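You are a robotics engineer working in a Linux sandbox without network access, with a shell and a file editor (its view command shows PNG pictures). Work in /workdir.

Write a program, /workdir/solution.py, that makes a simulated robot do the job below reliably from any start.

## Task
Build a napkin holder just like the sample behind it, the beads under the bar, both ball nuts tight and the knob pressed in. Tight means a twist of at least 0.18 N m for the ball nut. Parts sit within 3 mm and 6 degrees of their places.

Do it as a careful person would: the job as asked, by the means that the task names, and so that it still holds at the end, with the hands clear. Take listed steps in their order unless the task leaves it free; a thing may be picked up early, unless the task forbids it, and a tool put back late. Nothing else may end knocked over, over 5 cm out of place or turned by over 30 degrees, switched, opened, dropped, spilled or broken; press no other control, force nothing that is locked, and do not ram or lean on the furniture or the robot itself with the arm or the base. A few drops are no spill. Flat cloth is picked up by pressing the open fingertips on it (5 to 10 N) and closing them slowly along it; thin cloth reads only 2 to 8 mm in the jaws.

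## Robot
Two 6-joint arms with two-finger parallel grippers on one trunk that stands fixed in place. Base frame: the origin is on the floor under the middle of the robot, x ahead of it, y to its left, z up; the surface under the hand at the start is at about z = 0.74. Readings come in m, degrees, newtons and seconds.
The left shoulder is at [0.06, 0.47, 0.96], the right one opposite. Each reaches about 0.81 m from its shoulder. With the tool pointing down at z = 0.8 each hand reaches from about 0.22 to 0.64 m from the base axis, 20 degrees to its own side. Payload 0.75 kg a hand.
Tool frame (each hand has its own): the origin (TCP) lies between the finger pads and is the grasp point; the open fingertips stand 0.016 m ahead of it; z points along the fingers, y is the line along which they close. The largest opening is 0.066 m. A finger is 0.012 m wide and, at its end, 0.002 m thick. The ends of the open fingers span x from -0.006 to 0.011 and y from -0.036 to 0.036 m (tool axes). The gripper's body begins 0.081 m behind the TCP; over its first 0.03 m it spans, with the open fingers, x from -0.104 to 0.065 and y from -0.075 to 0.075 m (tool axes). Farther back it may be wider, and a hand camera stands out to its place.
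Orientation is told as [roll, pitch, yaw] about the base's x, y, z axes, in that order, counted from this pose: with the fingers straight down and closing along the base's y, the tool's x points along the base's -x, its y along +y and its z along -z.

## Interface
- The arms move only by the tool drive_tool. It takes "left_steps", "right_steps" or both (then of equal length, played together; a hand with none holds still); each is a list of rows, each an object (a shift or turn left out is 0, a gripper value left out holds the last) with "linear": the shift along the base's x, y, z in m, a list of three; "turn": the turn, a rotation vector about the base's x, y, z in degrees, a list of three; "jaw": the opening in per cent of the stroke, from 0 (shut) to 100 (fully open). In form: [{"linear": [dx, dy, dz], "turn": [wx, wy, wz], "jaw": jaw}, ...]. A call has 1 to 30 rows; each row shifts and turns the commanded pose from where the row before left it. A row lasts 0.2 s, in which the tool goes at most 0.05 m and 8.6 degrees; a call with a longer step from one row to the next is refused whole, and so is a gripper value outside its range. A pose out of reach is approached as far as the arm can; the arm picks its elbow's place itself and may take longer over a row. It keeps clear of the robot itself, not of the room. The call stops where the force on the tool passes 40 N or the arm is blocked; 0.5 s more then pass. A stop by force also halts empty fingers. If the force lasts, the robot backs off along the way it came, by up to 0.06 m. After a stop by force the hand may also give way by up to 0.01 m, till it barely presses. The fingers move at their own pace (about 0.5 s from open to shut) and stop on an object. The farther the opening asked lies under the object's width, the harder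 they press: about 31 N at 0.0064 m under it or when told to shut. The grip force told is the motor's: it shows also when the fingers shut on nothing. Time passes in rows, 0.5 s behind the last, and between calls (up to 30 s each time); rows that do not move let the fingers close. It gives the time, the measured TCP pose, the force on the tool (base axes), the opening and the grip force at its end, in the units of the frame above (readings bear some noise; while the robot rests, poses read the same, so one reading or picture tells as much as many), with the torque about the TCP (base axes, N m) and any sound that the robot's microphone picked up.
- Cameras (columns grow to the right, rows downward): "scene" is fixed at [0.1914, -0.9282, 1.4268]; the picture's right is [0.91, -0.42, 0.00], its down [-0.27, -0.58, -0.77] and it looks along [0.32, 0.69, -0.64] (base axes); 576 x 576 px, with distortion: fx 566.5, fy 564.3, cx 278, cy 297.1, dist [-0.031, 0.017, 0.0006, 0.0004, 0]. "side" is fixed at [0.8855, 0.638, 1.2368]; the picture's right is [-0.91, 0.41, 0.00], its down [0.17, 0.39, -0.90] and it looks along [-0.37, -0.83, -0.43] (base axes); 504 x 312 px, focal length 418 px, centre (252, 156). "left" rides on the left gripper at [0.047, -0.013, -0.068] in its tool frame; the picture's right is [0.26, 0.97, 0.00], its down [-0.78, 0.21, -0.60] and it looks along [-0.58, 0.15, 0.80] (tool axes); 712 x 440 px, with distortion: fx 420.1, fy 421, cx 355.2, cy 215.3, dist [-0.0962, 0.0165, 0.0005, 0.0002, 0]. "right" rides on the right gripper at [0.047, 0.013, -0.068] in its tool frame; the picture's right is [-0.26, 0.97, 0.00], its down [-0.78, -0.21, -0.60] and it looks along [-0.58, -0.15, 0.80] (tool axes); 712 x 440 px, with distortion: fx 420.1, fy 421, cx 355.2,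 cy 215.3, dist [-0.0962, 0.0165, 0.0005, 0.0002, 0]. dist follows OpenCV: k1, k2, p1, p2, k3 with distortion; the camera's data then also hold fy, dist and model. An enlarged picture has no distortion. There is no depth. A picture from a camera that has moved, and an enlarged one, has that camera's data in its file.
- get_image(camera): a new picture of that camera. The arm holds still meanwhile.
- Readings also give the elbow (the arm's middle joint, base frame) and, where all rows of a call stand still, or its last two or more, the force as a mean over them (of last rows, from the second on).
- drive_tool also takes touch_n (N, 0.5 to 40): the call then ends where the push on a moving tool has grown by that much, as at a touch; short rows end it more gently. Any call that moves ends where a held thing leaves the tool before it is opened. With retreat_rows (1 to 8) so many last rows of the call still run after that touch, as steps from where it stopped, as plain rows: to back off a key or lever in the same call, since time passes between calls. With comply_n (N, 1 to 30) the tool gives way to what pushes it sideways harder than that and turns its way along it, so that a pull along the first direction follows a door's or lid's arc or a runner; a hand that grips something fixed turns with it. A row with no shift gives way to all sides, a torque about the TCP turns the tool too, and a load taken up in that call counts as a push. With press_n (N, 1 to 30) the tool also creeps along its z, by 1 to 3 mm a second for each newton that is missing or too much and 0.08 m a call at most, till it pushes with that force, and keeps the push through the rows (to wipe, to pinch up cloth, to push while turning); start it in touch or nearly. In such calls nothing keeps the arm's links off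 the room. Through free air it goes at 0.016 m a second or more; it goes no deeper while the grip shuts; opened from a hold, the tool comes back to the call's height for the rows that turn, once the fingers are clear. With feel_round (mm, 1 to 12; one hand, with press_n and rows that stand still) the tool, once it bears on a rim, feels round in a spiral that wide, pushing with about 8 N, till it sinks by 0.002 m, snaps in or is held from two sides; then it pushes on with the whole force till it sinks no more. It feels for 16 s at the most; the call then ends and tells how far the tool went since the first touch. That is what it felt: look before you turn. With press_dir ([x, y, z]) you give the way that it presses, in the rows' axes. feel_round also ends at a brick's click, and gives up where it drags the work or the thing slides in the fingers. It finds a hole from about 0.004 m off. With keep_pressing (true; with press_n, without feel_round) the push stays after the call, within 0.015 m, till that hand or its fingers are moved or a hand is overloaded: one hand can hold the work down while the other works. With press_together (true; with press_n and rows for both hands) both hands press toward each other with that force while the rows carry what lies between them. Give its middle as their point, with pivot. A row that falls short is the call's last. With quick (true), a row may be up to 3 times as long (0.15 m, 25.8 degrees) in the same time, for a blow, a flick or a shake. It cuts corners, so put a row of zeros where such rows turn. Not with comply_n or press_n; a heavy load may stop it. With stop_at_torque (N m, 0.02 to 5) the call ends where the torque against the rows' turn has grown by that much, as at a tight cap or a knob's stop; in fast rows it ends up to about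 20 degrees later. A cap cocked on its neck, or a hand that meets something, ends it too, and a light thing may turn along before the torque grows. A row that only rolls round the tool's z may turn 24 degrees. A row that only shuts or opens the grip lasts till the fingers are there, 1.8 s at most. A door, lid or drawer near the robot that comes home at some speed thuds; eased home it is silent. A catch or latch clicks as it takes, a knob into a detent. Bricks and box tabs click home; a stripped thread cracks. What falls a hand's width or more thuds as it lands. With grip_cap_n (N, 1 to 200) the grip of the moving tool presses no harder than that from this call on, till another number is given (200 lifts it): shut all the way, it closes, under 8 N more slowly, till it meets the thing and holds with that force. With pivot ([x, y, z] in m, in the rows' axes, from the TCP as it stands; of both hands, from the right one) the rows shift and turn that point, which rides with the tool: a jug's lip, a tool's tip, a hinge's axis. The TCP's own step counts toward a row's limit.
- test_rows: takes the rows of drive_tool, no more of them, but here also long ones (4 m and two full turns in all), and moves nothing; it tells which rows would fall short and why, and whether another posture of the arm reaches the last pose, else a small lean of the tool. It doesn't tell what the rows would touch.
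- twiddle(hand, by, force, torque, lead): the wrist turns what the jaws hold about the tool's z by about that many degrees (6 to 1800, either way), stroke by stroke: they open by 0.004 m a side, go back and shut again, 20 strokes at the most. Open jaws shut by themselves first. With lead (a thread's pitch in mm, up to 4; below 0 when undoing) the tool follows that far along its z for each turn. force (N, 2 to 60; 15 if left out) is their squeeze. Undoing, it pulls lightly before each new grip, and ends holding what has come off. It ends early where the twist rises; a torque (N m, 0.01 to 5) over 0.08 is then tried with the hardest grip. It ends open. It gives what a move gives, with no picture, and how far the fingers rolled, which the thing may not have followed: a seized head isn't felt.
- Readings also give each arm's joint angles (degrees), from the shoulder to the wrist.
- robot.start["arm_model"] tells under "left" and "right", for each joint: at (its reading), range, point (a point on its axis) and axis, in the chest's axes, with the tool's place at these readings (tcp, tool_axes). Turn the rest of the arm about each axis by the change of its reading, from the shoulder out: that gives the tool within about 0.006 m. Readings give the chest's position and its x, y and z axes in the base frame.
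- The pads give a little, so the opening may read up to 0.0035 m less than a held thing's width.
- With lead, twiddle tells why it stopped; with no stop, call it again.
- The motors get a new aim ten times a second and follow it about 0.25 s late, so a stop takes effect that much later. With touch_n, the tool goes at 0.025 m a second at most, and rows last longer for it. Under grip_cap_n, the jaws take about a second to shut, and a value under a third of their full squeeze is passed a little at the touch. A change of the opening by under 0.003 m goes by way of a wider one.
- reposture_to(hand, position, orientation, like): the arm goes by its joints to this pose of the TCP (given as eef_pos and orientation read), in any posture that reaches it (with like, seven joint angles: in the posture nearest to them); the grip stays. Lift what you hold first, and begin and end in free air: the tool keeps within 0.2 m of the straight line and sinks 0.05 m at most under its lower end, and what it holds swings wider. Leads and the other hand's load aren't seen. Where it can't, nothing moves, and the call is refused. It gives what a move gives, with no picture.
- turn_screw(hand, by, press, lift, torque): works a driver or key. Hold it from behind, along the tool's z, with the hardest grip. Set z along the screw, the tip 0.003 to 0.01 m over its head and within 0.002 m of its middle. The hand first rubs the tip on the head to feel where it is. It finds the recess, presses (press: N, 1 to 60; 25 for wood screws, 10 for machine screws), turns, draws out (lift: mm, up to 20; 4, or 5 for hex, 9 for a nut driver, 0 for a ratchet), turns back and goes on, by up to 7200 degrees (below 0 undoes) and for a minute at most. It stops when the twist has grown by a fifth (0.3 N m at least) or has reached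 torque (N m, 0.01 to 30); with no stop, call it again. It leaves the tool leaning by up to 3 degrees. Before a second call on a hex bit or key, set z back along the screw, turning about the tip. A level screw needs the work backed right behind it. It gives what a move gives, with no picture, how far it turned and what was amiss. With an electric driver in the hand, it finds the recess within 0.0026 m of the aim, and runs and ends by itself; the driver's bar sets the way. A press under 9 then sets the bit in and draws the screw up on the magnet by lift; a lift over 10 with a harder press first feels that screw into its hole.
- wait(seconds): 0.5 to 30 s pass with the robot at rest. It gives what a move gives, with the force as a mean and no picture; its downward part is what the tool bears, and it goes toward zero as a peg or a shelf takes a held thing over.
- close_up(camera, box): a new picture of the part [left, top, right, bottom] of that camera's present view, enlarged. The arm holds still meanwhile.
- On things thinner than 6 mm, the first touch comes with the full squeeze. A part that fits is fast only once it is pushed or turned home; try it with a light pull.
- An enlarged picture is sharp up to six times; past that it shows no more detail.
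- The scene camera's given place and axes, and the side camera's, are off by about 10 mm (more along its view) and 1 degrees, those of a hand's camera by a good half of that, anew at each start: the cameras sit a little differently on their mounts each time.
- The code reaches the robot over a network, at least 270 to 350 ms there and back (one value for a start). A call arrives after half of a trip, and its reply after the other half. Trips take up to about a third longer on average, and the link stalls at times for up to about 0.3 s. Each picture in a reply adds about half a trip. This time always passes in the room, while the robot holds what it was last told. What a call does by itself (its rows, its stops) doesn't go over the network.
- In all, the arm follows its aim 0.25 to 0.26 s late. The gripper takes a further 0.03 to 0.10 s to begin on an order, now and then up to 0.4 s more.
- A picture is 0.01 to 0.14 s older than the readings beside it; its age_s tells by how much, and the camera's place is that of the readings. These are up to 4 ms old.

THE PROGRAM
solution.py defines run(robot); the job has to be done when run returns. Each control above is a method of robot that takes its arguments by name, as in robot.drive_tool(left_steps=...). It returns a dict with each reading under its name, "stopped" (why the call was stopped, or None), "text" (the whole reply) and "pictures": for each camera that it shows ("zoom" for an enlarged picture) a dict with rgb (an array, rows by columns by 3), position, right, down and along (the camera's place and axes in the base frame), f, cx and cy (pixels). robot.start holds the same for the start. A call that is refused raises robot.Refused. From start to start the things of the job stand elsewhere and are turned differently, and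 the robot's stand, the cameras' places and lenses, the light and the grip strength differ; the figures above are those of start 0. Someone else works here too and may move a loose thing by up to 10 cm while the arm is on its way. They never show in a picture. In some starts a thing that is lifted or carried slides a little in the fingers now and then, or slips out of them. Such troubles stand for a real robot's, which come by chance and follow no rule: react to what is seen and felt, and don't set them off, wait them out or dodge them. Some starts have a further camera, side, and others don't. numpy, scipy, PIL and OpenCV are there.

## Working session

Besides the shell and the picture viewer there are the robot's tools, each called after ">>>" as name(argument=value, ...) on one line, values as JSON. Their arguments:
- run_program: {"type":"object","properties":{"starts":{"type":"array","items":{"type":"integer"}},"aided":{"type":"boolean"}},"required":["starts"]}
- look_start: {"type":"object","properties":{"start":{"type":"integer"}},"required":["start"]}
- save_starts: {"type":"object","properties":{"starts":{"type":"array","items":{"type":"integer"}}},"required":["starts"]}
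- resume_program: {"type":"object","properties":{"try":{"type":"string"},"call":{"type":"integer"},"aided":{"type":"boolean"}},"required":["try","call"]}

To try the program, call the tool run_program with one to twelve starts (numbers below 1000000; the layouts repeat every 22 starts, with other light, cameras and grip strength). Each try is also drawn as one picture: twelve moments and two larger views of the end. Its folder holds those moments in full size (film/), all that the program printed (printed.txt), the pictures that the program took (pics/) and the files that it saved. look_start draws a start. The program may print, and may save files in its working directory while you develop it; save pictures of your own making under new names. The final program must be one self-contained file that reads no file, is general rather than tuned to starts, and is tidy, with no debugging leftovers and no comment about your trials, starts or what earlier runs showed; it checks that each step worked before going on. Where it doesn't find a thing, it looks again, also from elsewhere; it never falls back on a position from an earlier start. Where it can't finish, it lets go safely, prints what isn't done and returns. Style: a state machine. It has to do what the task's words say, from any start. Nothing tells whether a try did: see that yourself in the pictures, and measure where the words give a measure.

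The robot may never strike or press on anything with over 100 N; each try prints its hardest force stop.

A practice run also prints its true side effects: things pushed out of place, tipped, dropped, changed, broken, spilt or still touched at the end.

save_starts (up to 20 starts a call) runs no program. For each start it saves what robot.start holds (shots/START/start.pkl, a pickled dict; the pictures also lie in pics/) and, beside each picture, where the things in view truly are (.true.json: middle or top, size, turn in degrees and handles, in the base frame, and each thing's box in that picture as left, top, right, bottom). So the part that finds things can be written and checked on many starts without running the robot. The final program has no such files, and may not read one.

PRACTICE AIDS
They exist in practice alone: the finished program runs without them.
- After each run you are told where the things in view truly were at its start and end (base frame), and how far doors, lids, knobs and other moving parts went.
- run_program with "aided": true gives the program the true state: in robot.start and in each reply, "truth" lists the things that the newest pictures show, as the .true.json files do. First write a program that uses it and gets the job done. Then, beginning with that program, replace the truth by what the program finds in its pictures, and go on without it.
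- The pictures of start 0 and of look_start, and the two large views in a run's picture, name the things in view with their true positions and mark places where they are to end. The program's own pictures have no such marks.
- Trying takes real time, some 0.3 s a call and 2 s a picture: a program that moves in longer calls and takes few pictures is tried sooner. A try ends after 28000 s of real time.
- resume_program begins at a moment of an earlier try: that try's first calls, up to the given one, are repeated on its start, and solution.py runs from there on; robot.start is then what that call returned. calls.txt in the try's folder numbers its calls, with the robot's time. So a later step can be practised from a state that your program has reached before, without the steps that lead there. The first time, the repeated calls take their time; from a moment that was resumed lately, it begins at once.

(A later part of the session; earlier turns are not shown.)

```bash
cd /workdir; cat src/j_planner.py
```

```text
# ---------------------------------------------------------------- choosing grasps and routes


def finger_points():
    """Points on the fingers, y counted from the pads: with each its side, and whether it is taken with the fingers open."""
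    rows, knots = [], (-62, -34, -28, 16)
    for z in (16, 11, 4, -6, -18, -30, -45, -62):
        back, front, inner, outer = (np.interp(z, knots, values) for values in (
            (-24, -19, -17.5, -1.9), (26, 24, 17, 8.1), (5, 4.5, 4.2, 0), (36, 33, 21, 1.6)))
        rows += [(x * MM, side * y * MM, z * MM, side, opened) for x in np.linspace(back, front, 3 + (z < -10)) for side in (-1, 1)
                 for y, opened in ((inner, 0), ((inner + outer) / 2, 0.5), (outer, 1))]
    return np.array(rows)


FINGERS = finger_points()
BODY = np.array([(x, y, z) for xs, half, z in (((-35, -17, 0, 17, 35), 75, -81), ((-104, -86, -68, -50), 38, -92),
                                               ((30, 48, 67), 38, -66), ((85,), 38, -105))
                 for x in xs for y in np.linspace(-half, half, half // 9 + 1)]) * MM
RODS = np.array([(-ROD_X, 0, 0), (ROD_X, 0, 0)])
HOLES = np.array([(x, y, 0) for x in (-ROD_X, ROD_X) for y in HOLES_Y])
BASE_AREA = np.array(list(itertools.product(np.linspace(-98, 98, 29), np.linspace(-78, 78, 23), [0]))) * MM
UPRIGHT = np.array([pose(R=R) for R in turns(15)])
POKES = sum((pinch(0, 1.5, tilt) for tilt in (-30, 0, 10, 20, 30, 40, 50)), [])
DROPS = mm(0, 3, 6)     # how far over its place a part may be let go, if the fingers stick out below it
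SHOVES = 16         # how often a part is moved in the hope that it can then be taken
AWKWARD = 9.0       # a take that costs more is better avoided
DETOUR = 4.0        # what it is worth to do without setting a part down on its way


def spread_out(poses, points):
    """The points as each of a stack of poses places them."""
    return points @ poses[:, :3, :3].transpose(0, 2, 1) + poses[:, None, :3, 3]


def marks_of(seat):
    """Points on the seat's fixture that a hand's camera had better see."""
    return apply(seat.fixture.T, BASE_AREA[::17]) if seat else None


def hand_points(poses, widths, gaps):
    sideways = FINGERS[:, 3] * (np.reshape(widths, (-1, 1)) / 2 + np.reshape(gaps, (-1, 1)) * FINGERS[:, 4])
    return spread_out(poses, FINGERS[:, :3]) + sideways[..., None] * poses[:, None, :3, 1], spread_out(poses, BODY)


def crowding(relief, poses, widths, gaps, tight=False):
    """How little room the hand has at each pose; infinite where it has none, unless it may be a tight fit."""
    fingers, body = hand_points(poses, widths, gaps)
    cost = np.zeros(len(poses))
    for room, weight in zip(relief.rooms(fingers, 0, 1, 2, 3, 7), (20, 8, 3, 1.5, 0.5)):
        cost += np.where(room < -0.0006, weight, 0)
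        cost += np.where(room < (-0.0018 if tight else -0.0006), math.inf if weight == 20 else 0, 0)
    for room, weight in zip(relief.rooms(body, 6 if tight else 9, 19), (math.inf, 1)):
        cost += np.where(room < 0.003, weight, 0)
    return cost


def options(arm, poses, grasps, relief, lift, like=None, marks=None, tight=False):
    """For each grasp that the arm can make on a part at one of these poses, and lift from there: its cost and the tool's pose.

    Poses turned like a given one are preferred, and those from which the camera sees the marks."""
    grasps = list(grasps)
    if not grasps:
        return {}
    tools = poses[None] @ np.array([grasp.T for grasp in grasps])[:, None]
    cost = np.where(tools[..., 2, 2] < -0.3, 1 + tools[..., 2, 2], np.inf)
    for height in (0, lift + 0.018):
        live = np.isfinite(cost)
        cost[live] += arm.strain(shifted(tools[live], UP * height), 4 * DEG * tight)
    if like is not None:
        cost += 3 - (tools[..., :3, :3] * like[:3, :3]).sum((-1, -2))
    live = np.isfinite(cost)
    if marks is not None:
        cost[live] += 8 * np.maximum(0.2 - arm.outlook(shifted(tools[live], UP * lift), marks), 0)
    widths, gaps = np.array([(grasp.width, grasp.gap) for grasp in grasps])[np.nonzero(live)[0]].T
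    cost[live] += crowding(relief, tools[live], widths, gaps, tight)
    return {grasp: (cost[i, j], tools[i, j]) for i, (grasp, j) in enumerate(zip(grasps, cost.argmin(1))) if np.isfinite(cost[i, j])}


class Move:
    """A part to be taken with a grasp, and where it is to go: one of some poses, in a seat or free, for good or for now."""

    def __init__(self, cost, arm, part, grasp, taking):
        self.cost, self.arm, self.part, self.grasp, self.taking = cost, arm, part, grasp, taking
        self.effort = cost
        self.spot = self.seat = self.shift = None
        self.final = False

    def to(self, cost, spot, seat=None, final=False):
        move = copy.copy(self)
        move.cost, move.spot, move.seat, move.final = self.cost + cost, spot, seat, final
        return move


def cheapest(moves):
    return min((move for move in moves if move), key=lambda move: move.cost, default=None)


class Planner:
    """Chooses which arm takes which part in which way, and where the base has to stand for that."""

    def __init__(self, world, arms):
        self.world, self.arms = world, arms

    def distances(self, points):
        return np.stack([np.linalg.norm((points - arm.shoulder)[..., :2], axis=-1) for arm in self.arms])

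    def urgency(self, seat):
        """Sorts seats: filled ones first, then those far from the rack for spindles, and for the rest those hardest to reach."""
        place = seat.T[:3, 3]
        return not seat.part, -(norm(place - self.world.rack.T[:3, 3]) if seat.kind in SPINDLES else self.distances(place).min())

    def takes(self, arm, part, relief, grasps=None, like=None):
        """The best way for the arm to get each plain grasp on the part."""
        if part.arm:
            grasp = Grasp(inv(part.local), part.grasp.width, 0.0, part.grasp.fitting)
            return {grasp: Move(0.0, arm, part, grasp, None)} if part.arm is arm else {}
        found = {}
        for grasp, (cost, T) in options(arm, part.T @ part.kind.alike, grasps or part.kind.grasps, relief, 0.022, like).items():
            plain = grasp.plain
            cost += plain.cost + grasp.cost * (grasp is not plain) + 2 * part.failed.count((arm, plain))
            found[plain] = cheapest([found.get(plain), Move(cost, arm, part, grasp, T)])
        return found

    def all_takes(self, parts):
        """For each arm, the best way to get each plain grasp on any of the parts; and the relief with them all."""
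        ground = Relief(self.world.things(*parts))
        lying = [part for part in parts if not part.arm]
        found = {arm: {} for arm in self.arms}
        for part in parts:
            relief = Relief([other for other in lying if other is not part], ground)
            for arm in self.arms:
                for plain, move in self.takes(arm, part, relief).items():
                    found[arm][plain] = cheapest([found[arm].get(plain), move])
        return found, Relief(lying, ground) if len(parts) > 1 else ground

    def releases(self, kind, spot, seat, topple):
        """The poses in which a part may be let go at a spot: as it is to lie, or aslant, so that it falls over into that."""
        if seat or not topple or kind is PLATE or kind is NUT:
            return spot @ kind.alike
        poses = [spot @ pose(R=rot(axis * angle * DEG)) for axis in np.eye(3)[:1 + kind.round] for angle in (-38, 38)]
        floor = apply(spot, kind.bulk)[:, 2].min()
        return np.vstack([shifted(T, UP * (floor - apply(T, kind.bulk)[:, 2].min())) @ kind.alike for T in poses])

    def puts(self, takes, spot, seat, relief, topple=False):
        """The best of these takes that lets the part go at the spot."""
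        if not takes:
            return None
        first = next(iter(takes.values()))
        lift = seat.entries[0] + 0.005 if seat else 0.022
        for drop in DROPS[:None if first.part.arm and not seat else 1]:
            found = options(first.arm, shifted(self.releases(first.part.kind, spot, seat, topple), UP * drop), takes, relief, lift)
            if found:
                return cheapest(takes[plain].to(cost + 2 * topple + 500 * drop, T @ inv(plain.T), seat)
                                for plain, (cost, T) in found.items())
        return None

    def spots(self, kind, arms, near, relief, allowed=None):
        """Free places within these arms' reach where a part can be left, the handiest first, as (pose, seat)."""
        world = self.world
        which = [self.arms.index(arm) for arm in arms]

        def score(points):
            distance = self.distances(points)[which]
            return (np.maximum(distance.max(0) - 0.44, 0) + np.maximum(0.36 - distance.min(0), 0)
                    + 0.1 * np.linalg.norm((points - near)[..., :2], axis=-1))
        if not kind.stands:
            sockets = [seat for seat in world.stores + world.seats if seat.kind in SPINDLES and kind in SPINDLES and not seat.part]
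            return [(seat.T, seat) for seat in sorted(sockets, key=lambda seat: score(seat.T[:3, 3]))[:6]]
        points = np.array(list(itertools.product(np.arange(WORK[0][0], 0.7, 0.015), np.arange(WORK[0][1], WORK[1][1], 0.015), [0])))
        points = points[world.beyond(points) < -0.005]
        points[:, 2] = relief.top(points)
        points = points[(points[:, 2] < BASE_Z + MM) & (relief.top(points, 19) < points[:, 2] + MM)]
        sole = np.array(list(itertools.product(*(np.linspace(a - 0.007, b + 0.007, int((b - a) / 0.009) + 3)
                                                 for a, b in zip(kind.low[:2], kind.high[:2])), [0])))
        found, chosen = [], []
        for point in points[np.argsort(score(points))[:900]]:
            if all(norm(point - other) > 0.028 for other in chosen):
                poses = np.array([pose(point, R) @ kind.rests[0] for R in turns(180 if kind.round else 20, 180)])
                soles = spread_out(poses, sole)
                free = ((np.abs(relief.top(soles, 7) - point[2]) < MM) & (np.abs(relief.top(soles) - point[2]) < MM)).all(1)
                free &= (world.beyond(soles) < 0.01).all(1) & (allowed(soles).all(1) if allowed else True)
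                found += [(T, None) for T in poses[free]]
                chosen += [point] * int(free.any())
                if len(chosen) == 10 or len(found) > 40:
                    break
        return found

    def route(self, seat):
        """The next move on the best way to fill a seat: straight into it, or to a place where the part is taken anew."""
        kind = seat.kind
        parts = [part for part in self.world.parts if part.kind is kind and not part.done and part.local is not None]
        takes, relief = self.all_takes([part for part in parts if part.arm] or
                                       [part for part in parts if norm((part.T - seat.T)[:2, 3]) < 0.012] or parts)
        lift, best, seating = seat.entries[0] + 0.005, None, {}
        fitting = [grasp for grasp in kind.grasps if grasp.fitting and grasp.plain is grasp]
        for arm in self.arms:
            held = [grasp for grasp in takes[arm] if grasp.fitting and grasp not in fitting]
            seating[arm] = options(arm, seat.T @ kind.alike, fitting + held, relief, lift, marks=marks_of(seat))
            best = cheapest([best] + [takes[arm][grasp].to(cost, seat.T, seat, True) for grasp, (cost, _) in seating[arm].items()
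                                      if grasp in takes[arm]])
        for first, second in itertools.product(self.arms, repeat=2):
            onward = {grasp: cost + grasp.cost for grasp, (cost, _) in seating[second].items() if grasp in fitting}
            if not takes[first] or not onward:
                continue
            least = DETOUR + cheapest(takes[first].values()).cost + min(onward.values())
            if best and best.cost < least + 1:
                continue
            for spot, socket in self.spots(kind, (first, second), seat.T[:3, 3], relief):
                again = options(second, spot @ kind.alike, onward, relief, 0.022) if socket is not seat else {}
                if again:
                    rest = DETOUR + min(cost + onward[grasp] for grasp, (cost, _) in again.items())
                    move = self.puts(takes[first], spot, socket, relief)
                    if not move or move.cost > cheapest(takes[first].values()).cost + 5:
                        move = cheapest([move, self.puts(takes[first], spot, socket, relief, True)])
                    best = cheapest([best, move and move.to(rest, move.spot, socket)])
        return best

    def stow(self, part, allowed=None):
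        """The best move that leaves a part at a free and handy place."""
        takes, relief = self.all_takes([part])
        return cheapest(self.puts(takes[arm], spot, socket, relief, topple) for arm in self.arms if takes[arm]
                        for spot, socket in self.spots(part.kind, [arm], part.T[:3, 3], relief, allowed)[:12]
                        for topple in (False, True))

    # bringing awkward parts within reach

    def prospect(self, kind, T, relief):
        """What it would cost to take a part that lies at T."""
        ghost = Part(kind)
        ghost.move(T)
        return min([move.cost for arm in self.arms for move in self.takes(arm, ghost, relief).values()] + [2 * AWKWARD])

    def surroundings(self, part):
        """The relief that will surround a part when its turn comes."""
        world = self.world
        turn = next(i for i, seat in enumerate(world.seats) if seat.kind is part.kind)
        earlier = [seat for seat in world.seats[:turn] if not seat.part]
        relief = Relief(world.things(part, *(other for other in world.parts if not other.done
                                             and any(other.kind is seat.kind for seat in earlier))))
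        for seat in earlier:
            relief.add(seat.kind.shape, seat.T)
        return relief

    def stranded(self):
        """The loose parts that could hardly be taken when their turn comes."""
        return [part for part in self.world.things(*self.world.fixtures) if not part.seat and part.shoves < 6
                and self.prospect(part.kind, part.T, self.surroundings(part)) > AWKWARD]

    def remoteness(self, part, relief, later):
        """Tells for a shift how far the part would then still have to be drawn, round what is in its way, to lie handy."""
        steps = np.arange(-40, 41) * 0.009
        shifts = np.stack(np.broadcast_arrays(steps[:, None], steps, 0.0), -1)
        bodies, places = apply(part.T, 0.88 * part.kind.bulk) + shifts[:, :, None], part.T[:3, 3] + shifts
        distance = self.distances(places).min(0)
        free = (relief.rooms(bodies, 0)[0] > -0.0015) & (distance < 0.74) & (self.world.beyond(places) < 0.09)
        way = np.where(free & (later.rooms(bodies, 15)[0] > -0.002), 3 * np.maximum(distance - 0.55, 0), 1.0)
        for _ in range(70):
            way = np.where(free, np.minimum(way, cv2.erode(way, cv2.getStructuringElement(cv2.MORPH_CROSS, (3, 3))) + 0.009), 1.0)
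        way = cv2.erode(way, np.ones((3, 3), np.uint8))
        return lambda shift: way[tuple(np.round(shift[:2] / 0.009).astype(int) + 40)]

    def drag(self, part):
        """The best way to draw a part to where it can be taken. A ring on its edge is drawn so that it falls flat."""
        world, kind, T = self.world, part.kind, part.T
        relief, later = Relief(world.things(part)), self.surroundings(part)
        rolls = kind.round and abs(T[2, 2]) < 0.7
        topples, body = rolls and kind.length < 0.02, apply(T, 0.88 * kind.bulk)
        top = T[:3, 3] + UP * (kind.bulk * (np.abs(T[2, :3]) > 0.5) @ T[2, :3]).max()
        touches = np.vstack([pose(top) @ UPRIGHT @ grasp.T for grasp in POKES])
        best, remoteness = None, self.remoteness(part, relief, later)
        for direction in (heading(a * DEG) for a in range(0, 360, 20)):
            if rolls and abs(direction @ T[:3, 2]) < 0.85:
                continue
            effort = 0.0
            for step in range(4 if topples else 13):
                shift = direction * 0.009 * step
                way = shifted(touches, shift)
                strain = [arm.strain(way) + arm.strain(shifted(way, UP * 0.035)) for arm in self.arms]
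                effort = np.maximum(effort, strain + crowding(relief, way, 0.0, 0.0) + 1 + way[:, 2, 2])
                if (np.isinf(effort.min()) or step and relief.rooms(body + shift, 0)[0] < -0.0015
                        or world.beyond(top + shift) > max(world.beyond(top), 0) + 0.03):
                    break
                if step in ((3,) if topples else (2, 4, 6, 9, 12)):
                    end = relief.lay(kind, pose(top + shift / 2) if topples else shifted(T, shift))
                    hemmed = sum(later.rooms(apply(end, kind.bulk), margin)[0] < -0.002 for margin in (3, 7, 15, 23))
                    which, touch = np.unravel_index(effort.argmin(), effort.shape)
                    move = Move(0.5 * effort.min(), self.arms[which], part, None, touches[touch])
                    move.shift = shift
                    rest = self.prospect(kind, end, later) + hemmed + 40 * remoteness(shift) * (not topples)
                    best = cheapest([best, move.to(rest + 15 * norm(shift), end)])
        return best

    # bringing the base within reach

    def unhandiness(self, poses):
        """How badly the arms could work on the base at each of these poses."""
        world = self.world
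        rods, holes = self.distances(spread_out(poses, RODS)), self.distances(spread_out(poses, HOLES))
        shared = np.minimum(holes.max(0).min(1), self.distances(np.array([seat.T[:3, 3] for seat in world.stores[:8]])).max(0).min())
        nut_side = self.distances(world.tray.T[:3, 3]).argmin()
        return (150 * np.maximum(rods.min(0) - 0.558, 0).sum(1) + 12 * np.maximum(rods[nut_side] - 0.558, 0).sum(1)
                + 2 * (rods.min(0) > 0.564).sum(1) + 100 * np.maximum(rods[nut_side] - 0.62, 0).sum(1)
                + 50 * np.maximum(holes.min(0) - 0.635, 0).sum(1) + 50 * np.maximum(shared - 0.635, 0))

    def pulls(self, gain):
        """The pulls on its rods that best bring the base within reach, each as the rod's index and the base's pose after it.

        There are none unless they gain that much."""
        world = self.world
        best = self.unhandiness(world.base.T[None])[0] - gain, []
        if best[0] < 0:
            return []
        fixed = Relief(world.fixtures[1:])
        loose = Relief([part for part in world.things(*world.fixtures) if not part.seat and part.T[2, 3] < TABLE_Z + 0.0215])
        rim = BASE_AREA[(np.abs(BASE_AREA[:, :2]) > mm(97, 77)).any(1)][::2]
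        steps = np.array([0.015 * heading(a * DEG) for a in range(0, 360, 20)])
        poses, spent, histories = world.base.T[None], np.zeros(1), [[]]
        for _ in range(16):
            parent, rod, step = (index.ravel() for index in np.indices((len(poses), 2, len(steps))))
            lever_arm = np.einsum("nij,nj->ni", poses[parent, :3, :3], RODS[rod])
            grip = poses[parent, :3, 3] + lever_arm + steps[step]
            turn = np.cross(lever_arm, steps[step])[:, 2] / (0.11 ** 2 + ROD_X ** 2)
            new = poses[parent]
            new[:, :3, :3] = Rotation.from_rotvec(np.outer(turn, UP)).as_matrix() @ new[:, :3, :3]
            new[:, :3, 3] = grip - np.einsum("nij,nj->ni", new[:, :3, :3], RODS[rod])
            outline, far = spread_out(new, rim), self.distances(grip).min(0)
            cost = spent[parent] + 0.06 + 5 * np.maximum(far - 0.66, 0) + 0.15 * (loose.top(outline, 7) > TABLE_Z).any(1)
            cost += [0.5 * bool(histories[p] and histories[p][-1][0] != r) for p, r in zip(parent, rod)]
            for margin, weight in ((3, 5.0), (7, 0.5), (15, 0.1)):
                cost += weight * (fixed.top(outline, margin) > TABLE_Z).any(1)
            cost += np.where((far > 0.73) | (world.beyond(outline).max(1) > 0.025), np.inf, 0)
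            total = cost + self.unhandiness(new)
            order = np.argsort(total)[:np.isfinite(total).sum()]
            if not len(order):
                break
            cells = np.round(np.c_[new[order, :2, 3] / 0.008, np.arctan2(new[order, 1, 0], new[order, 0, 0]) / (4 * DEG)])
            order = order[np.sort(np.unique(cells, axis=0, return_index=True)[1])][:150]
            poses, spent, histories = new[order], cost[order], [histories[parent[i]] + [(rod[i], new[i])] for i in order]
            best = min(best, (total[order[0]], histories[0]), key=lambda item: item[0])
        return best[1]
```

```bash
cd /workdir; cat src/l_job.py; cat src/g_world.py
```

```text
# ---------------------------------------------------------------- the job

PATIENCE = 9        # how many troubles in a row are borne before the job is given up
STAMINA = 150       # how many states may pass without a further part being in place
PULLS = 14          # how often the base is drawn or its way cleared, at the most


class Job:
    """The state machine: each state is a method that returns the next one."""

    def __init__(self, robot):
        self.robot, self.belief = robot, Belief()
        self.arms = [Arm(robot, self.belief, hand) for hand in ("left", "right")]
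        self.world = World(self.belief)
        self.eyes = Eyes(robot, self.belief, self.world)
        self.planner = Planner(self.world, self.arms)
        self.hands = Hands(self.world, self.eyes, self.planner)
        self.move = self.seat = self.arm = self.way = None
        self.troubles = self.idle = self.progress = self.pulls = 0
        self.awkward, self.doubts = [], []

    def run(self, state):
        while state:
            self.idle += 1
            state = self.leave if self.idle > STAMINA else state
            try:
                note_state(self, state)  #dbg
                state = state()
            except (Trouble, self.robot.Refused) as trouble:
                print(trouble)
                log("TROUBLE", trouble)  #dbg
                self.troubles += 1
                state = None if state == self.leave else self.recover if self.troubles < PATIENCE else self.leave

    # getting one's bearings

    def survey(self):
        """Take the arms out of the way and find the fixtures."""
        world, eyes = self.world, self.eyes
        for arm in self.arms:
            eyes.learn_mount(arm, None if self.troubles else self.robot.start["pictures"][arm.hand])
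            self.hands.park(arm)
        views = eyes.scene_views(WORK if self.troubles else None)
        for fixture in (world.sample, world.rack, world.tray, world.base):
            eyes.align(views)
            if not eyes.find_fixture(fixture, views, eyes.scene_camera, ["scene"]):
                raise Trouble(f"the {fixture.name} was not found")
            eyes.balance("scene", views[0], fixture)
        return self.calibrate

    def calibrate(self):
        """Let each hand see the fixtures from several sides, which tells the arm's errors and their exact places."""
        world = self.world
        for arm in [arm for arm in self.arms if arm.held] or self.arms[::-1]:
            side = -math.copysign(1, arm.shoulder[1])
            own = min(world.rack, world.tray, key=lambda fixture: norm(fixture.T[:3, 3] - arm.shoulder))
            for fixture, distance, turn, slope in ((own, 0.34, 0, 15), (world.base, 0.38, 0, 25), (world.base, 0.32, 70, 20),
                                                   (world.base, 0.32, -60, 30)):
                self.hands.view(arm, fixture.T[:3, 3], distance, turn * side, slope)
        log("CASTS", *[(c, len(v), self.eyes.cast(c)) for c, v in self.eyes.casts.items()])  #dbg
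        if any(arm.held for arm in self.arms):
            return self.choose
        return self.take_stock if world.parts else self.read_sample

    def read_sample(self):
        """See in the sample which spindles are to be dark and which pale; a hidden one is like its fellow in the other row."""
        target, seen = self.world.sample.T[:3, 3] + UP * 0.05, []
        for arm in self.arms:
            self.hands.park(arm)
        closer = (self.hands.view(arm, target, distance, turn, 50)
                  for distance, turn, arm in itertools.product((0.32, 0.44, 0.56), (40, -40), self.arms))
        for view in filter(None, itertools.chain([self.eyes.scene_close_up(target)], closer)):
            seen.append(self.eyes.sample_woods(view))
            woods = np.ma.masked_invalid(seen).mean(0).filled(math.nan)
            woods = np.where(np.isnan(woods), np.roll(woods, 4), woods)
            dark, pale = np.sort(woods)[3:5]
            log("PATTERN", (woods > dark).astype(int), woods)  #dbg
            if np.isfinite(woods).all() and pale > dark + 0.35 - 0.05 * self.troubles:
                self.world.lay_out([SPINDLES[int(wood > dark)] for wood in woods])
                return self.take_stock
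        raise Trouble("the sample's spindles cannot be made out")

    def take_stock(self):
        """Make sure from the scene camera of where the fixtures and the loose parts are, and find those that are not there."""
        world, eyes = self.world, self.eyes
        for arm in self.arms:
            self.hands.park(arm)
        views = eyes.scene_views(WORK)
        for fixture in world.fixtures[:3]:
            before = fixture.T
            if not eyes.confirm(fixture, views) and eyes.find_fixture(fixture, views, eyes.scene_camera, ["scene"]):
                if norm(difference(fixture.T, before) * vec(1, 1, 1, 0.1, 0.1, 0.1)) > 0.005:
                    return self.calibrate
            eyes.align(views)
        eyes.find_parts(views, [part for part in world.parts if not part.arm and not part.done], 0.07)
        return self.choose

    def search(self):
        """Look with the hands' cameras for the parts that are nowhere to be seen."""
        world, eyes = self.world, self.eyes
        missing = world.missing
        places = [part.last_seen for part in missing if part.last_seen is not None]
        places += [fixture.T[:3, 3] for fixture in (world.rack, world.base, world.tray)]
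        grid = [vec(x, y, TRAY_Z) for x in (0.3, 0.47, 0.64) for y in np.arange(-0.66, 0.45, 0.18)]
        eyes.refuted.clear()
        for place in places + sorted(grid, key=lambda point: norm(point - places[0])):
            view = self.hands.view(self.hands.nearest(place), vec(*place[:2], TRAY_Z), 0.3, (0, 50, -50)[self.troubles % 3])
            if view:
                eyes.find_seated(view, missing, world.stage)
                eyes.find_parts([view], [part for part in missing if part.local is None], 0.2, around(place, 0.18))
            if not world.missing:
                return self.choose
        for part in missing:
            part.sought = True
        if world.missing:
            for part in world.things(*world.fixtures):
                if not part.seat and part.kind.tint is world.missing[0].kind.tint:
                    part.move(None)
            self.troubles += PATIENCE // 3
            raise Trouble(f"a {world.missing[0].kind.name} is nowhere to be seen")
        return self.choose

    def recover(self):
        """Get one's bearings again after a trouble. A part in hand stays over the table, and is to be taken anew."""
        world, eyes = self.world, self.eyes
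        for arm in self.arms:
            arm.planned = arm.q
        if not world.parts:
            return self.survey
        fixture = self.seat.fixture if self.seat else world.base
        arm = self.hands.nearest(fixture.T[:3, 3])
        if not arm.held:
            return self.take_stock
        for turn in (0, 45, -45):
            view = self.hands.view(arm, fixture.T[:3, 3], 0.36, turn)
            if view and fixture in view.marks:
                arm.held.failed.append((arm, arm.held.grasp))
                arm.held.grasp = Grasp(arm.held.grasp.T, min(arm.held.grasp.width, arm.width + 0.002), fitting=False)
                return self.choose
            if view and eyes.find_fixture(fixture, [view], arm.camera_function(arm.q), arm.names, around(fixture.T[:3, 3], 0.1)):
                return self.calibrate
        return self.take_stock

    # the work

    def choose(self):
        """Decide what to do next."""
        world, planner = self.world, self.planner
        done = sum(seat.done for seat in world.seats)
        if done > self.progress:
            self.progress, self.troubles, self.idle = done, 0, 0
        if not world.stage:
            return self.leave
        held = next((arm.held for arm in self.arms if arm.held), None)
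        if not held and world.missing:
            return self.search
        if not held and not any(seat.part for seat in world.stage):
            self.way = self.pulls < PULLS and planner.pulls(1.2)
            if self.way:
                return self.shift_base
            self.awkward = [] if done else planner.stranded()
            if self.awkward:
                return self.loosen
        for seat in sorted(world.stage, key=planner.urgency):
            self.seat, self.arm = seat, None
            if seat.part and seat.part.kind is seat.kind and not held:
                return self.screw if seat.kind is NUT and not seat.fast else self.check
            self.move = None if seat.part or held and held.kind is not seat.kind else planner.route(seat)
            if self.move:
                log("MOVE", seat.kind.name, self.move.arm.hand, "%.1f/%.1f" % (self.move.effort, self.move.cost), self.move.final,  #dbg
                    self.move.part.T[:3, 3], self.move.spot[:3, 3])  #dbg
                return self.carry if held else self.pick
        log("NO ROUTE", world.stage[0].kind.name)  #dbg
        if held:
            self.move = planner.stow(held)
            return self.carry if self.move else self.leave
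        self.way = self.pulls < PULLS and planner.pulls(0.2)
        if self.way:
            return self.shift_base
        self.awkward = [part for part in world.parts if not part.done and part.shoves < SHOVES
                        and any(seat.kind is part.kind for seat in world.stage)]
        return self.loosen if self.awkward else self.leave

    def loosen(self):
        """Bring a part that lies awkwardly to where it can be taken: carry it there, or else draw it out."""
        world, planner = self.world, self.planner
        part = min(self.awkward, key=lambda part: part.shoves)
        part.shoves += 1
        self.seat = None
        self.move = planner.stow(part, lambda points: world.off_base(points) > 0.035)
        log("LOOSEN", part.kind.name, part.T[:3, 3], part.T[2, :3], self.move and self.move.effort)  #dbg
        if self.move and self.move.effort < AWKWARD:
            return self.pick
        drag = None if part.seat else planner.drag(part)
        if drag:
            log("DRAG", drag.arm.hand, "%.1f/%.1f" % (drag.effort, drag.cost), drag.shift * 1e3)  #dbg
            self.hands.drag(drag)
        elif self.move:
            return self.pick
        else:
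            part.shoves += 1
            view = self.hands.view(self.hands.nearest(part.T[:3, 3]), part.T[:3, 3], 0.2, (0, 60, -60)[part.shoves % 3])
            if view:
                self.hands.regard(view, part)
        return self.choose

    def shift_base(self):
        """Clear the way for the base, and draw it within reach."""
        world, pulls = self.world, self.way
        self.pulls, self.seat = self.pulls + 1, None
        outline = np.vstack([apply(T, BASE_AREA) for _, T in pulls])
        swept = cKDTree(outline[:, :2])
        log("PULLS", [int(r) for r, _ in pulls], difference(pulls[-1][1], world.base.T) * U6)  #dbg
        for part in world.things(*world.fixtures):
            points = apply(part.T, part.kind.bulk)
            if not part.seat and points[:, 2].min() < TABLE_Z + 0.012 and swept.query(points[:, :2])[0].min() < 0.012:
                self.move = self.planner.stow(part, lambda points: swept.query(points[..., :2])[0] > 0.03)
                if self.move:
                    return self.pick
        rod = pulls[0][0]
        arm = self.hands.pull(rod, [T for _, T in itertools.takewhile(lambda pull: pull[0] == rod, pulls[:5])])
        view = self.hands.view(arm, world.base.T[:3, 3], 0.3, 0, 20)
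        log("base", difference(world.base.T, pulls[-1][1]) * U6)  #dbg
        if not view or world.base not in view.marks:
            raise Trouble("the base is not where it was drawn")
        return self.choose

    def pick(self):
        return self.carry if self.hands.pick(self.move) else self.choose

    def carry(self):
        move = self.move
        self.arm, self.seat = move.arm, move.seat
        if not move.seat:
            self.hands.set_down(move.arm, move.spot)
            return self.choose
        if move.part.kind is NUT:
            self.hands.start_nut(move.arm, move.seat)
            return self.screw
        self.hands.put_in(move.arm, move.seat, move.final)
        return self.check if move.final else self.choose

    def screw(self):
        """Turn the nut, stroke by stroke, down its rod until it meets the collar; the last strokes are slower."""
        seat, hands = self.seat, self.hands
        self.arm = self.arm or hands.reach_nut(seat)
        for _ in range(16):
            hands.wind_back(self.arm, seat)
            if seat.snug:
                return self.tighten
            seat.snug = hands.stroke(self.arm, (11 if hands.height(seat.part, seat) < 0.0035 else 20) * DEG)
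        raise Trouble("the ball nut does not come down")

    def tighten(self):
        """Turn the nut on slowly until it withstands the full twist; if the fingers slip, they press down less."""
        seat, twists = self.seat, []
        for press in (6, 6, 3, 3, 0, 0):
            twists.append(self.hands.wrench(self.arm, press))
            seat.fast = twists[-1] >= TIGHT
            if seat.fast:
                return self.check
            if len(twists) > 1 and max(twists) < 0.04:
                seat.snug = False
                return self.screw
            self.hands.wind_back(self.arm, seat)
        self.doubts.append(f"a ball nut slips in the fingers at {max(twists):.2f} N m")
        seat.fast = True
        return self.check

    def check(self):
        """See that the part sits all the way down in its seat, if need be from several sides."""
        seat, part, hands = self.seat, self.seat.part, self.hands
        arm = self.arm or hands.nearest(seat.T[:3, 3])
        if self.arm:
            hands.rise(arm, 0.022)
        margin = 0.003 if seat.fast or seat.failures > 1 else 0.0016 if seat.push else 0.0022
        heights, located = [], False
        for turn in [None] * bool(self.arm) + [0, 60, -60]:
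            view = self.eyes.look(arm) if turn is None else hands.view(arm, seat.T[:3, 3], 0.22, turn, 35)
            if view and seat.fixture in view.marks:
                located = True
                if self.eyes.inspect(view, seat):
                    heights.append(hands.height(part, seat))
                    log("CHECK", seat.kind.name, "%.1f" % (heights[-1] * 1e3))  #dbg
                    if -0.003 < heights[-1] < margin:
                        seat.done = part.kind is not KNOB or seat.fast or seat.failures > 1
                        return self.choose if seat.done else self.press
                    if len(heights) > 1 and min(heights) > 0:
                        break
        if heights and max(heights) > 0:
            return self.press
        if located:
            part.lose()
        raise Trouble(f"the {seat.kind.name} is not in its place")

    def press(self):
        """Press home a part that stands too high, a long one on both its ends; if that does not help, put it in anew."""
        seat, part = self.seat, self.seat.part
        seat.failures += 1
        if seat.failures > 5 or part.kind is NUT:
            self.doubts.append(f"a {part.kind.name} does not seem to sit all the way down")
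            seat.done = True
            return self.choose
        if seat.failures == 3:
            part.move(part.T)
            return self.choose
        top = np.abs(part.T[2, :3]) @ part.kind.high
        for along in (-0.045, 0.045) if part.kind.length > 0.1 else (0.0,):
            self.arm = self.hands.poke(seat, apply(part.T, (along, 0, 0)) + UP * top)
        return self.check

    def leave(self):
        """Tell what is not done, put down what is in hand, and take the hands away."""
        undone = [seat.kind.name for seat in self.world.seats if not seat.done]
        if undone or not self.world.seats:
            print("Not done:", ", ".join(undone) or "the whole holder")
        for doubt in self.doubts:
            print("Not done:", doubt)
        for arm in self.arms:
            arm.planned = arm.q
            if arm.held:
                move = self.planner.stow(arm.held)
                self.hands.put_down(arm, move and move.spot)
        for arm in self.arms:
            self.hands.park(arm)


def run(robot):
    robot = record(robot)  #dbg
    job = Job(robot)
    job.run(dev_start(job))  #dbg


# ---------------------------------------------------------------- what stands on the table

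AREA = vec(0.12, -0.86, TABLE_Z), vec(1.12, 0.62, TRAY_Z)


class Fixture:
    """A thing that stands flat on the table; its place is part of the belief. Its origin is the middle of its top."""

    def __init__(self, name, belief, members, level, tint, loose):
        self.name, self.belief, self.members, self.level, self.tint, self.loose = name, belief, members, level, tint, loose

    @property
    def found(self):
        return self.name in self.belief.slots

    @property
    def T(self):
        return level_pose(self.belief[self.name], self.level)

    @property
    def corners(self):
        return apply(self.T, self.members[0][0].solids[0][[1, 3, 7, 5]])


class Part:
    """A part that lies loose, sits in a seat, or is held; unseen, it has no pose."""

    def __init__(self, kind):
        self.kind, self.members = kind, [(kind.shape, SAME)]
        self.local, self.seat, self.arm = None, None, None
        self.grasp, self.failed = None, []      # how it is held, and the arms and grasps with which something went wrong
        self.last_seen, self.sought, self.shoves = None, False, 0

    def lose(self):
        self.last_seen, self.sought = self.T[:3, 3], False
        self.move(None)

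    def move(self, T, seat=None, arm=None):
        if self.seat:
            self.seat.part, self.seat.done = None, False
            self.seat.fast &= seat is self.seat
        if self.arm:
            self.arm.held = None
        self.seat, self.arm = seat, arm
        self.local = inv(seat.fixture.T) @ T if seat else inv(arm.T) @ T if arm else T
        if seat:
            seat.part = self
        if arm:
            arm.held = self

    @property
    def T(self):
        return self.seat.fixture.T @ self.local if self.seat else self.arm.T @ self.local if self.arm else self.local

    @property
    def done(self):
        return bool(self.seat and self.seat.done)


def nearest_rest(kind, T):
    """The way of lying that is nearest to the pose, and the direction in the part that would then point up."""
    options = [(rest, up) for rest in kind.rests for up in kind.alike[:, :3, :3] @ rest[2, :3]]
    return max(options, key=lambda option: option[1] @ T[2, :3])


class Relief:
    """The height of things over the table, in mm on a grid of 1 mm."""

    def __init__(self, things, ground=None):
        size = np.round((AREA[1] - AREA[0])[:2] / MM).astype(int)
        self.heights = {0: ground.heights[0].copy() if ground else np.zeros(size, np.uint8)}
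        for thing in things:
            for shape, M in thing.members:
                self.add(shape, thing.T @ M)

    def add(self, shape, T):
        grid = self.heights[0]
        for corners, planes in zip(shape.solids, shape.planes()):
            cells = (apply(T, corners) - AREA[0])[:, :2] / MM
            low, high = np.clip([np.floor(cells.min(0)), np.ceil(cells.max(0))], 0, grid.shape).astype(int)
            x, y = (AREA[0][i] + (np.arange(low[i], high[i]) + 0.5) * MM - T[i, 3] for i in (0, 1))
            top, bottom = np.full((len(x), len(y)), 1.0), np.full((len(x), len(y)), -1.0)
            for (nx, ny, nz), offset in zip(planes[:, :3] @ T[:3, :3].T, planes[:, 3]):
                z = -(nx * x[:, None] + ny * y[None, :] + offset) / (nz if abs(nz) > 1e-6 else 1e-6)
                top, bottom = (top, np.maximum(bottom, z)) if nz < -1e-6 else (np.minimum(top, z), bottom)
            height = np.where(top > bottom, np.clip(np.round((top + T[2, 3] - TABLE_Z) / MM), 0, 255), 0)
            window = grid[low[0]:high[0], low[1]:high[1]]
            np.maximum(window, height.astype(np.uint8), out=window)

    def grown(self, margin):
        if margin not in self.heights:
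            step = min(margin, 2 - margin % 2)
            kernel = cv2.getStructuringElement(cv2.MORPH_RECT if margin % 8 in (1, 6) else cv2.MORPH_ELLIPSE, (2 * step + 1,) * 2)
            self.heights[margin] = cv2.dilate(self.grown(margin - step), kernel)
        return self.heights[margin]

    def cells(self, points):
        size = self.heights[0].shape
        x, y = (np.clip(((points[..., i] - AREA[0][i]) * 1000).astype(np.int32), 0, size[i] - 1) for i in (0, 1))
        return x * size[1] + y

    def top(self, points, margin=0):
        """The highest level within margin mm of each point."""
        return TABLE_Z + self.grown(margin).take(self.cells(points)) * MM

    def rooms(self, points, *margins):
        """For each margin, how far the lowest of each set of points is above what stands within so many mm of it."""
        cells, heights = self.cells(points), ((points[..., 2] - TABLE_Z) / MM).astype(np.float32)
        return [(heights - self.grown(margin).take(cells)).min(-1) * MM for margin in margins]

    def lay(self, kind, T):
        """The pose in which a part comes to rest if lowered from T; a long one may lean on an edge."""
        rest, up = nearest_rest(kind, T)
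        level = pose(T[:3, 3], turn_between(T[:3, :3] @ up, UP) @ T[:3, :3])
        if kind.length < 0.08:
            ring = np.array([T[:3, 3] + 5 * MM * heading(a) for a in range(7)])
            return shifted(level, UP * (np.median(self.top(ring)) + rest[2, 3] - T[2, 3]))
        steps = [np.linspace(a + 0.0005, b - 0.0005, math.ceil((b - a) / 0.003)) for a, b in zip(kind.low, kind.high)]
        steps[np.abs(up).argmax()] = [0.0]
        sole, laid = np.array(list(itertools.product(*steps))) - up * rest[2, 3], level
        for _ in range(2):
            points = apply(laid, sole)
            plane = linprog((0, 0, 1), -np.c_[points[:, :2] - points[:, :2].mean(0), np.ones(len(points))], -self.top(points),
                            bounds=[(-1, 1), (-1, 1), (0, 2)]).x
            normal = unit(vec(-plane[0], -plane[1], 1))
            laid = pose((T[0, 3], T[1, 3], plane[2] + rest[2, 3] * normal[2]), turn_between(UP, normal) @ level[:3, :3])
        return laid


class World:
    """The fixtures, the parts and their seats."""

    def __init__(self, belief):
        self.base = Fixture("base", belief, BASE_MEMBERS, BASE_Z, WALNUT, vec(0.4 * MM, 0.4 * MM, 0.2 * DEG))
        still = vec(0.1 * MM, 0.1 * MM, 0.03 * DEG)
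        self.rack = Fixture("rack", belief, RACK_MEMBERS, TRAY_Z, GREY_GREEN, still)
        self.tray = Fixture("tray", belief, TRAY_MEMBERS, TRAY_Z, GREY_GREEN, still)
        self.sample = Fixture("sample", belief, SAMPLE_MEMBERS, PLINTH_Z, TEAL, still)
        self.fixtures = [self.base, self.rack, self.tray, self.sample]
        self.stores = rack_seats()
        for seat in self.stores:
            seat.fixture = self.rack
        self.stages, self.parts, self.outline = [], [], None

    def lay_out(self, spindle_kinds):
        self.stages = holder_seats(spindle_kinds)
        for seat in self.seats:
            seat.fixture = self.base
        self.parts = [Part(seat.kind) for seat in self.seats]
        self.outline = ConvexHull(np.vstack([fixture.corners for fixture in self.fixtures])[:, :2]).equations

    @property
    def seats(self):
        return [seat for stage in self.stages for seat in stage]

    @property
    def stage(self):
        """The seats that are to be filled next."""
        return next(([seat for seat in stage if not seat.done] for stage in self.stages if not all(seat.done for seat in stage)), [])

    @property
    def missing(self):
        """The parts whose places are not known, and which are needed next or have not been searched for."""
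        return [part for part in self.parts if part.local is None
                and (not part.sought or any(seat.kind is part.kind for seat in self.stage))]

    def dressed(self, fixture):
        """The shapes of a fixture with the parts that sit in it; the rack's are all taken to be there until parts are known."""
        seats = [seat for seat in self.stores + self.seats if seat.fixture is fixture and (seat.part or not self.parts)]
        return fixture.members + [(seat.kind.shape, seat.local) for seat in seats]

    def things(self, *without):
        """All that stands on the table at a known place."""
        known = [fixture for fixture in self.fixtures if fixture.found]
        known += [part for part in self.parts if part.local is not None and not part.arm]
        return [thing for thing in known if thing not in without]

    def screens(self, view, T, size, *without):
        """The shapes that may hide, from the view, some of what is within size of T."""
        eye = view.T[:3, 3]
        sight, distance = unit(T[:3, 3] - eye), norm(T[:3, 3] - eye)
        found = []
        for thing in self.things(*without) + [part for part in self.parts if part.arm and part not in without]:
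            for shape, M in thing.members:
                M = thing.T @ M
                offset = M[:3, 3] - eye
                if norm(np.cross(offset, sight)) < shape.radius() + size * min(1.0, (offset @ sight + shape.radius()) / distance):
                    found.append((shape, M, 0.0015 if isinstance(thing, Part) else -0.001))
        return found

    def landmarks(self, view, fixture):
        """The shapes by which a fixture is known, the parts pressed into it included, and those that may hide them."""
        fixed = [seat for seat in self.seats if seat.fixture is fixture and seat.done and seat.push and not seat.failures]
        return (fixture.members + [(seat.kind.shape, seat.local) for seat in fixed],
                self.screens(view, fixture.T, 0.2, fixture, *(seat.part for seat in fixed)))

    def off_base(self, points):
        """How far points lie outside the base's outline."""
        return (np.abs(apply(inv(self.base.T), points))[..., :2] - mm(100, 80)).max(-1)

    def beyond(self, points):
        """How far points lie outside the outline of the fixtures, within which there surely is table."""
        return (points[..., :2] @ self.outline[:, :2].T + self.outline[:, 2]).max(-1)
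```

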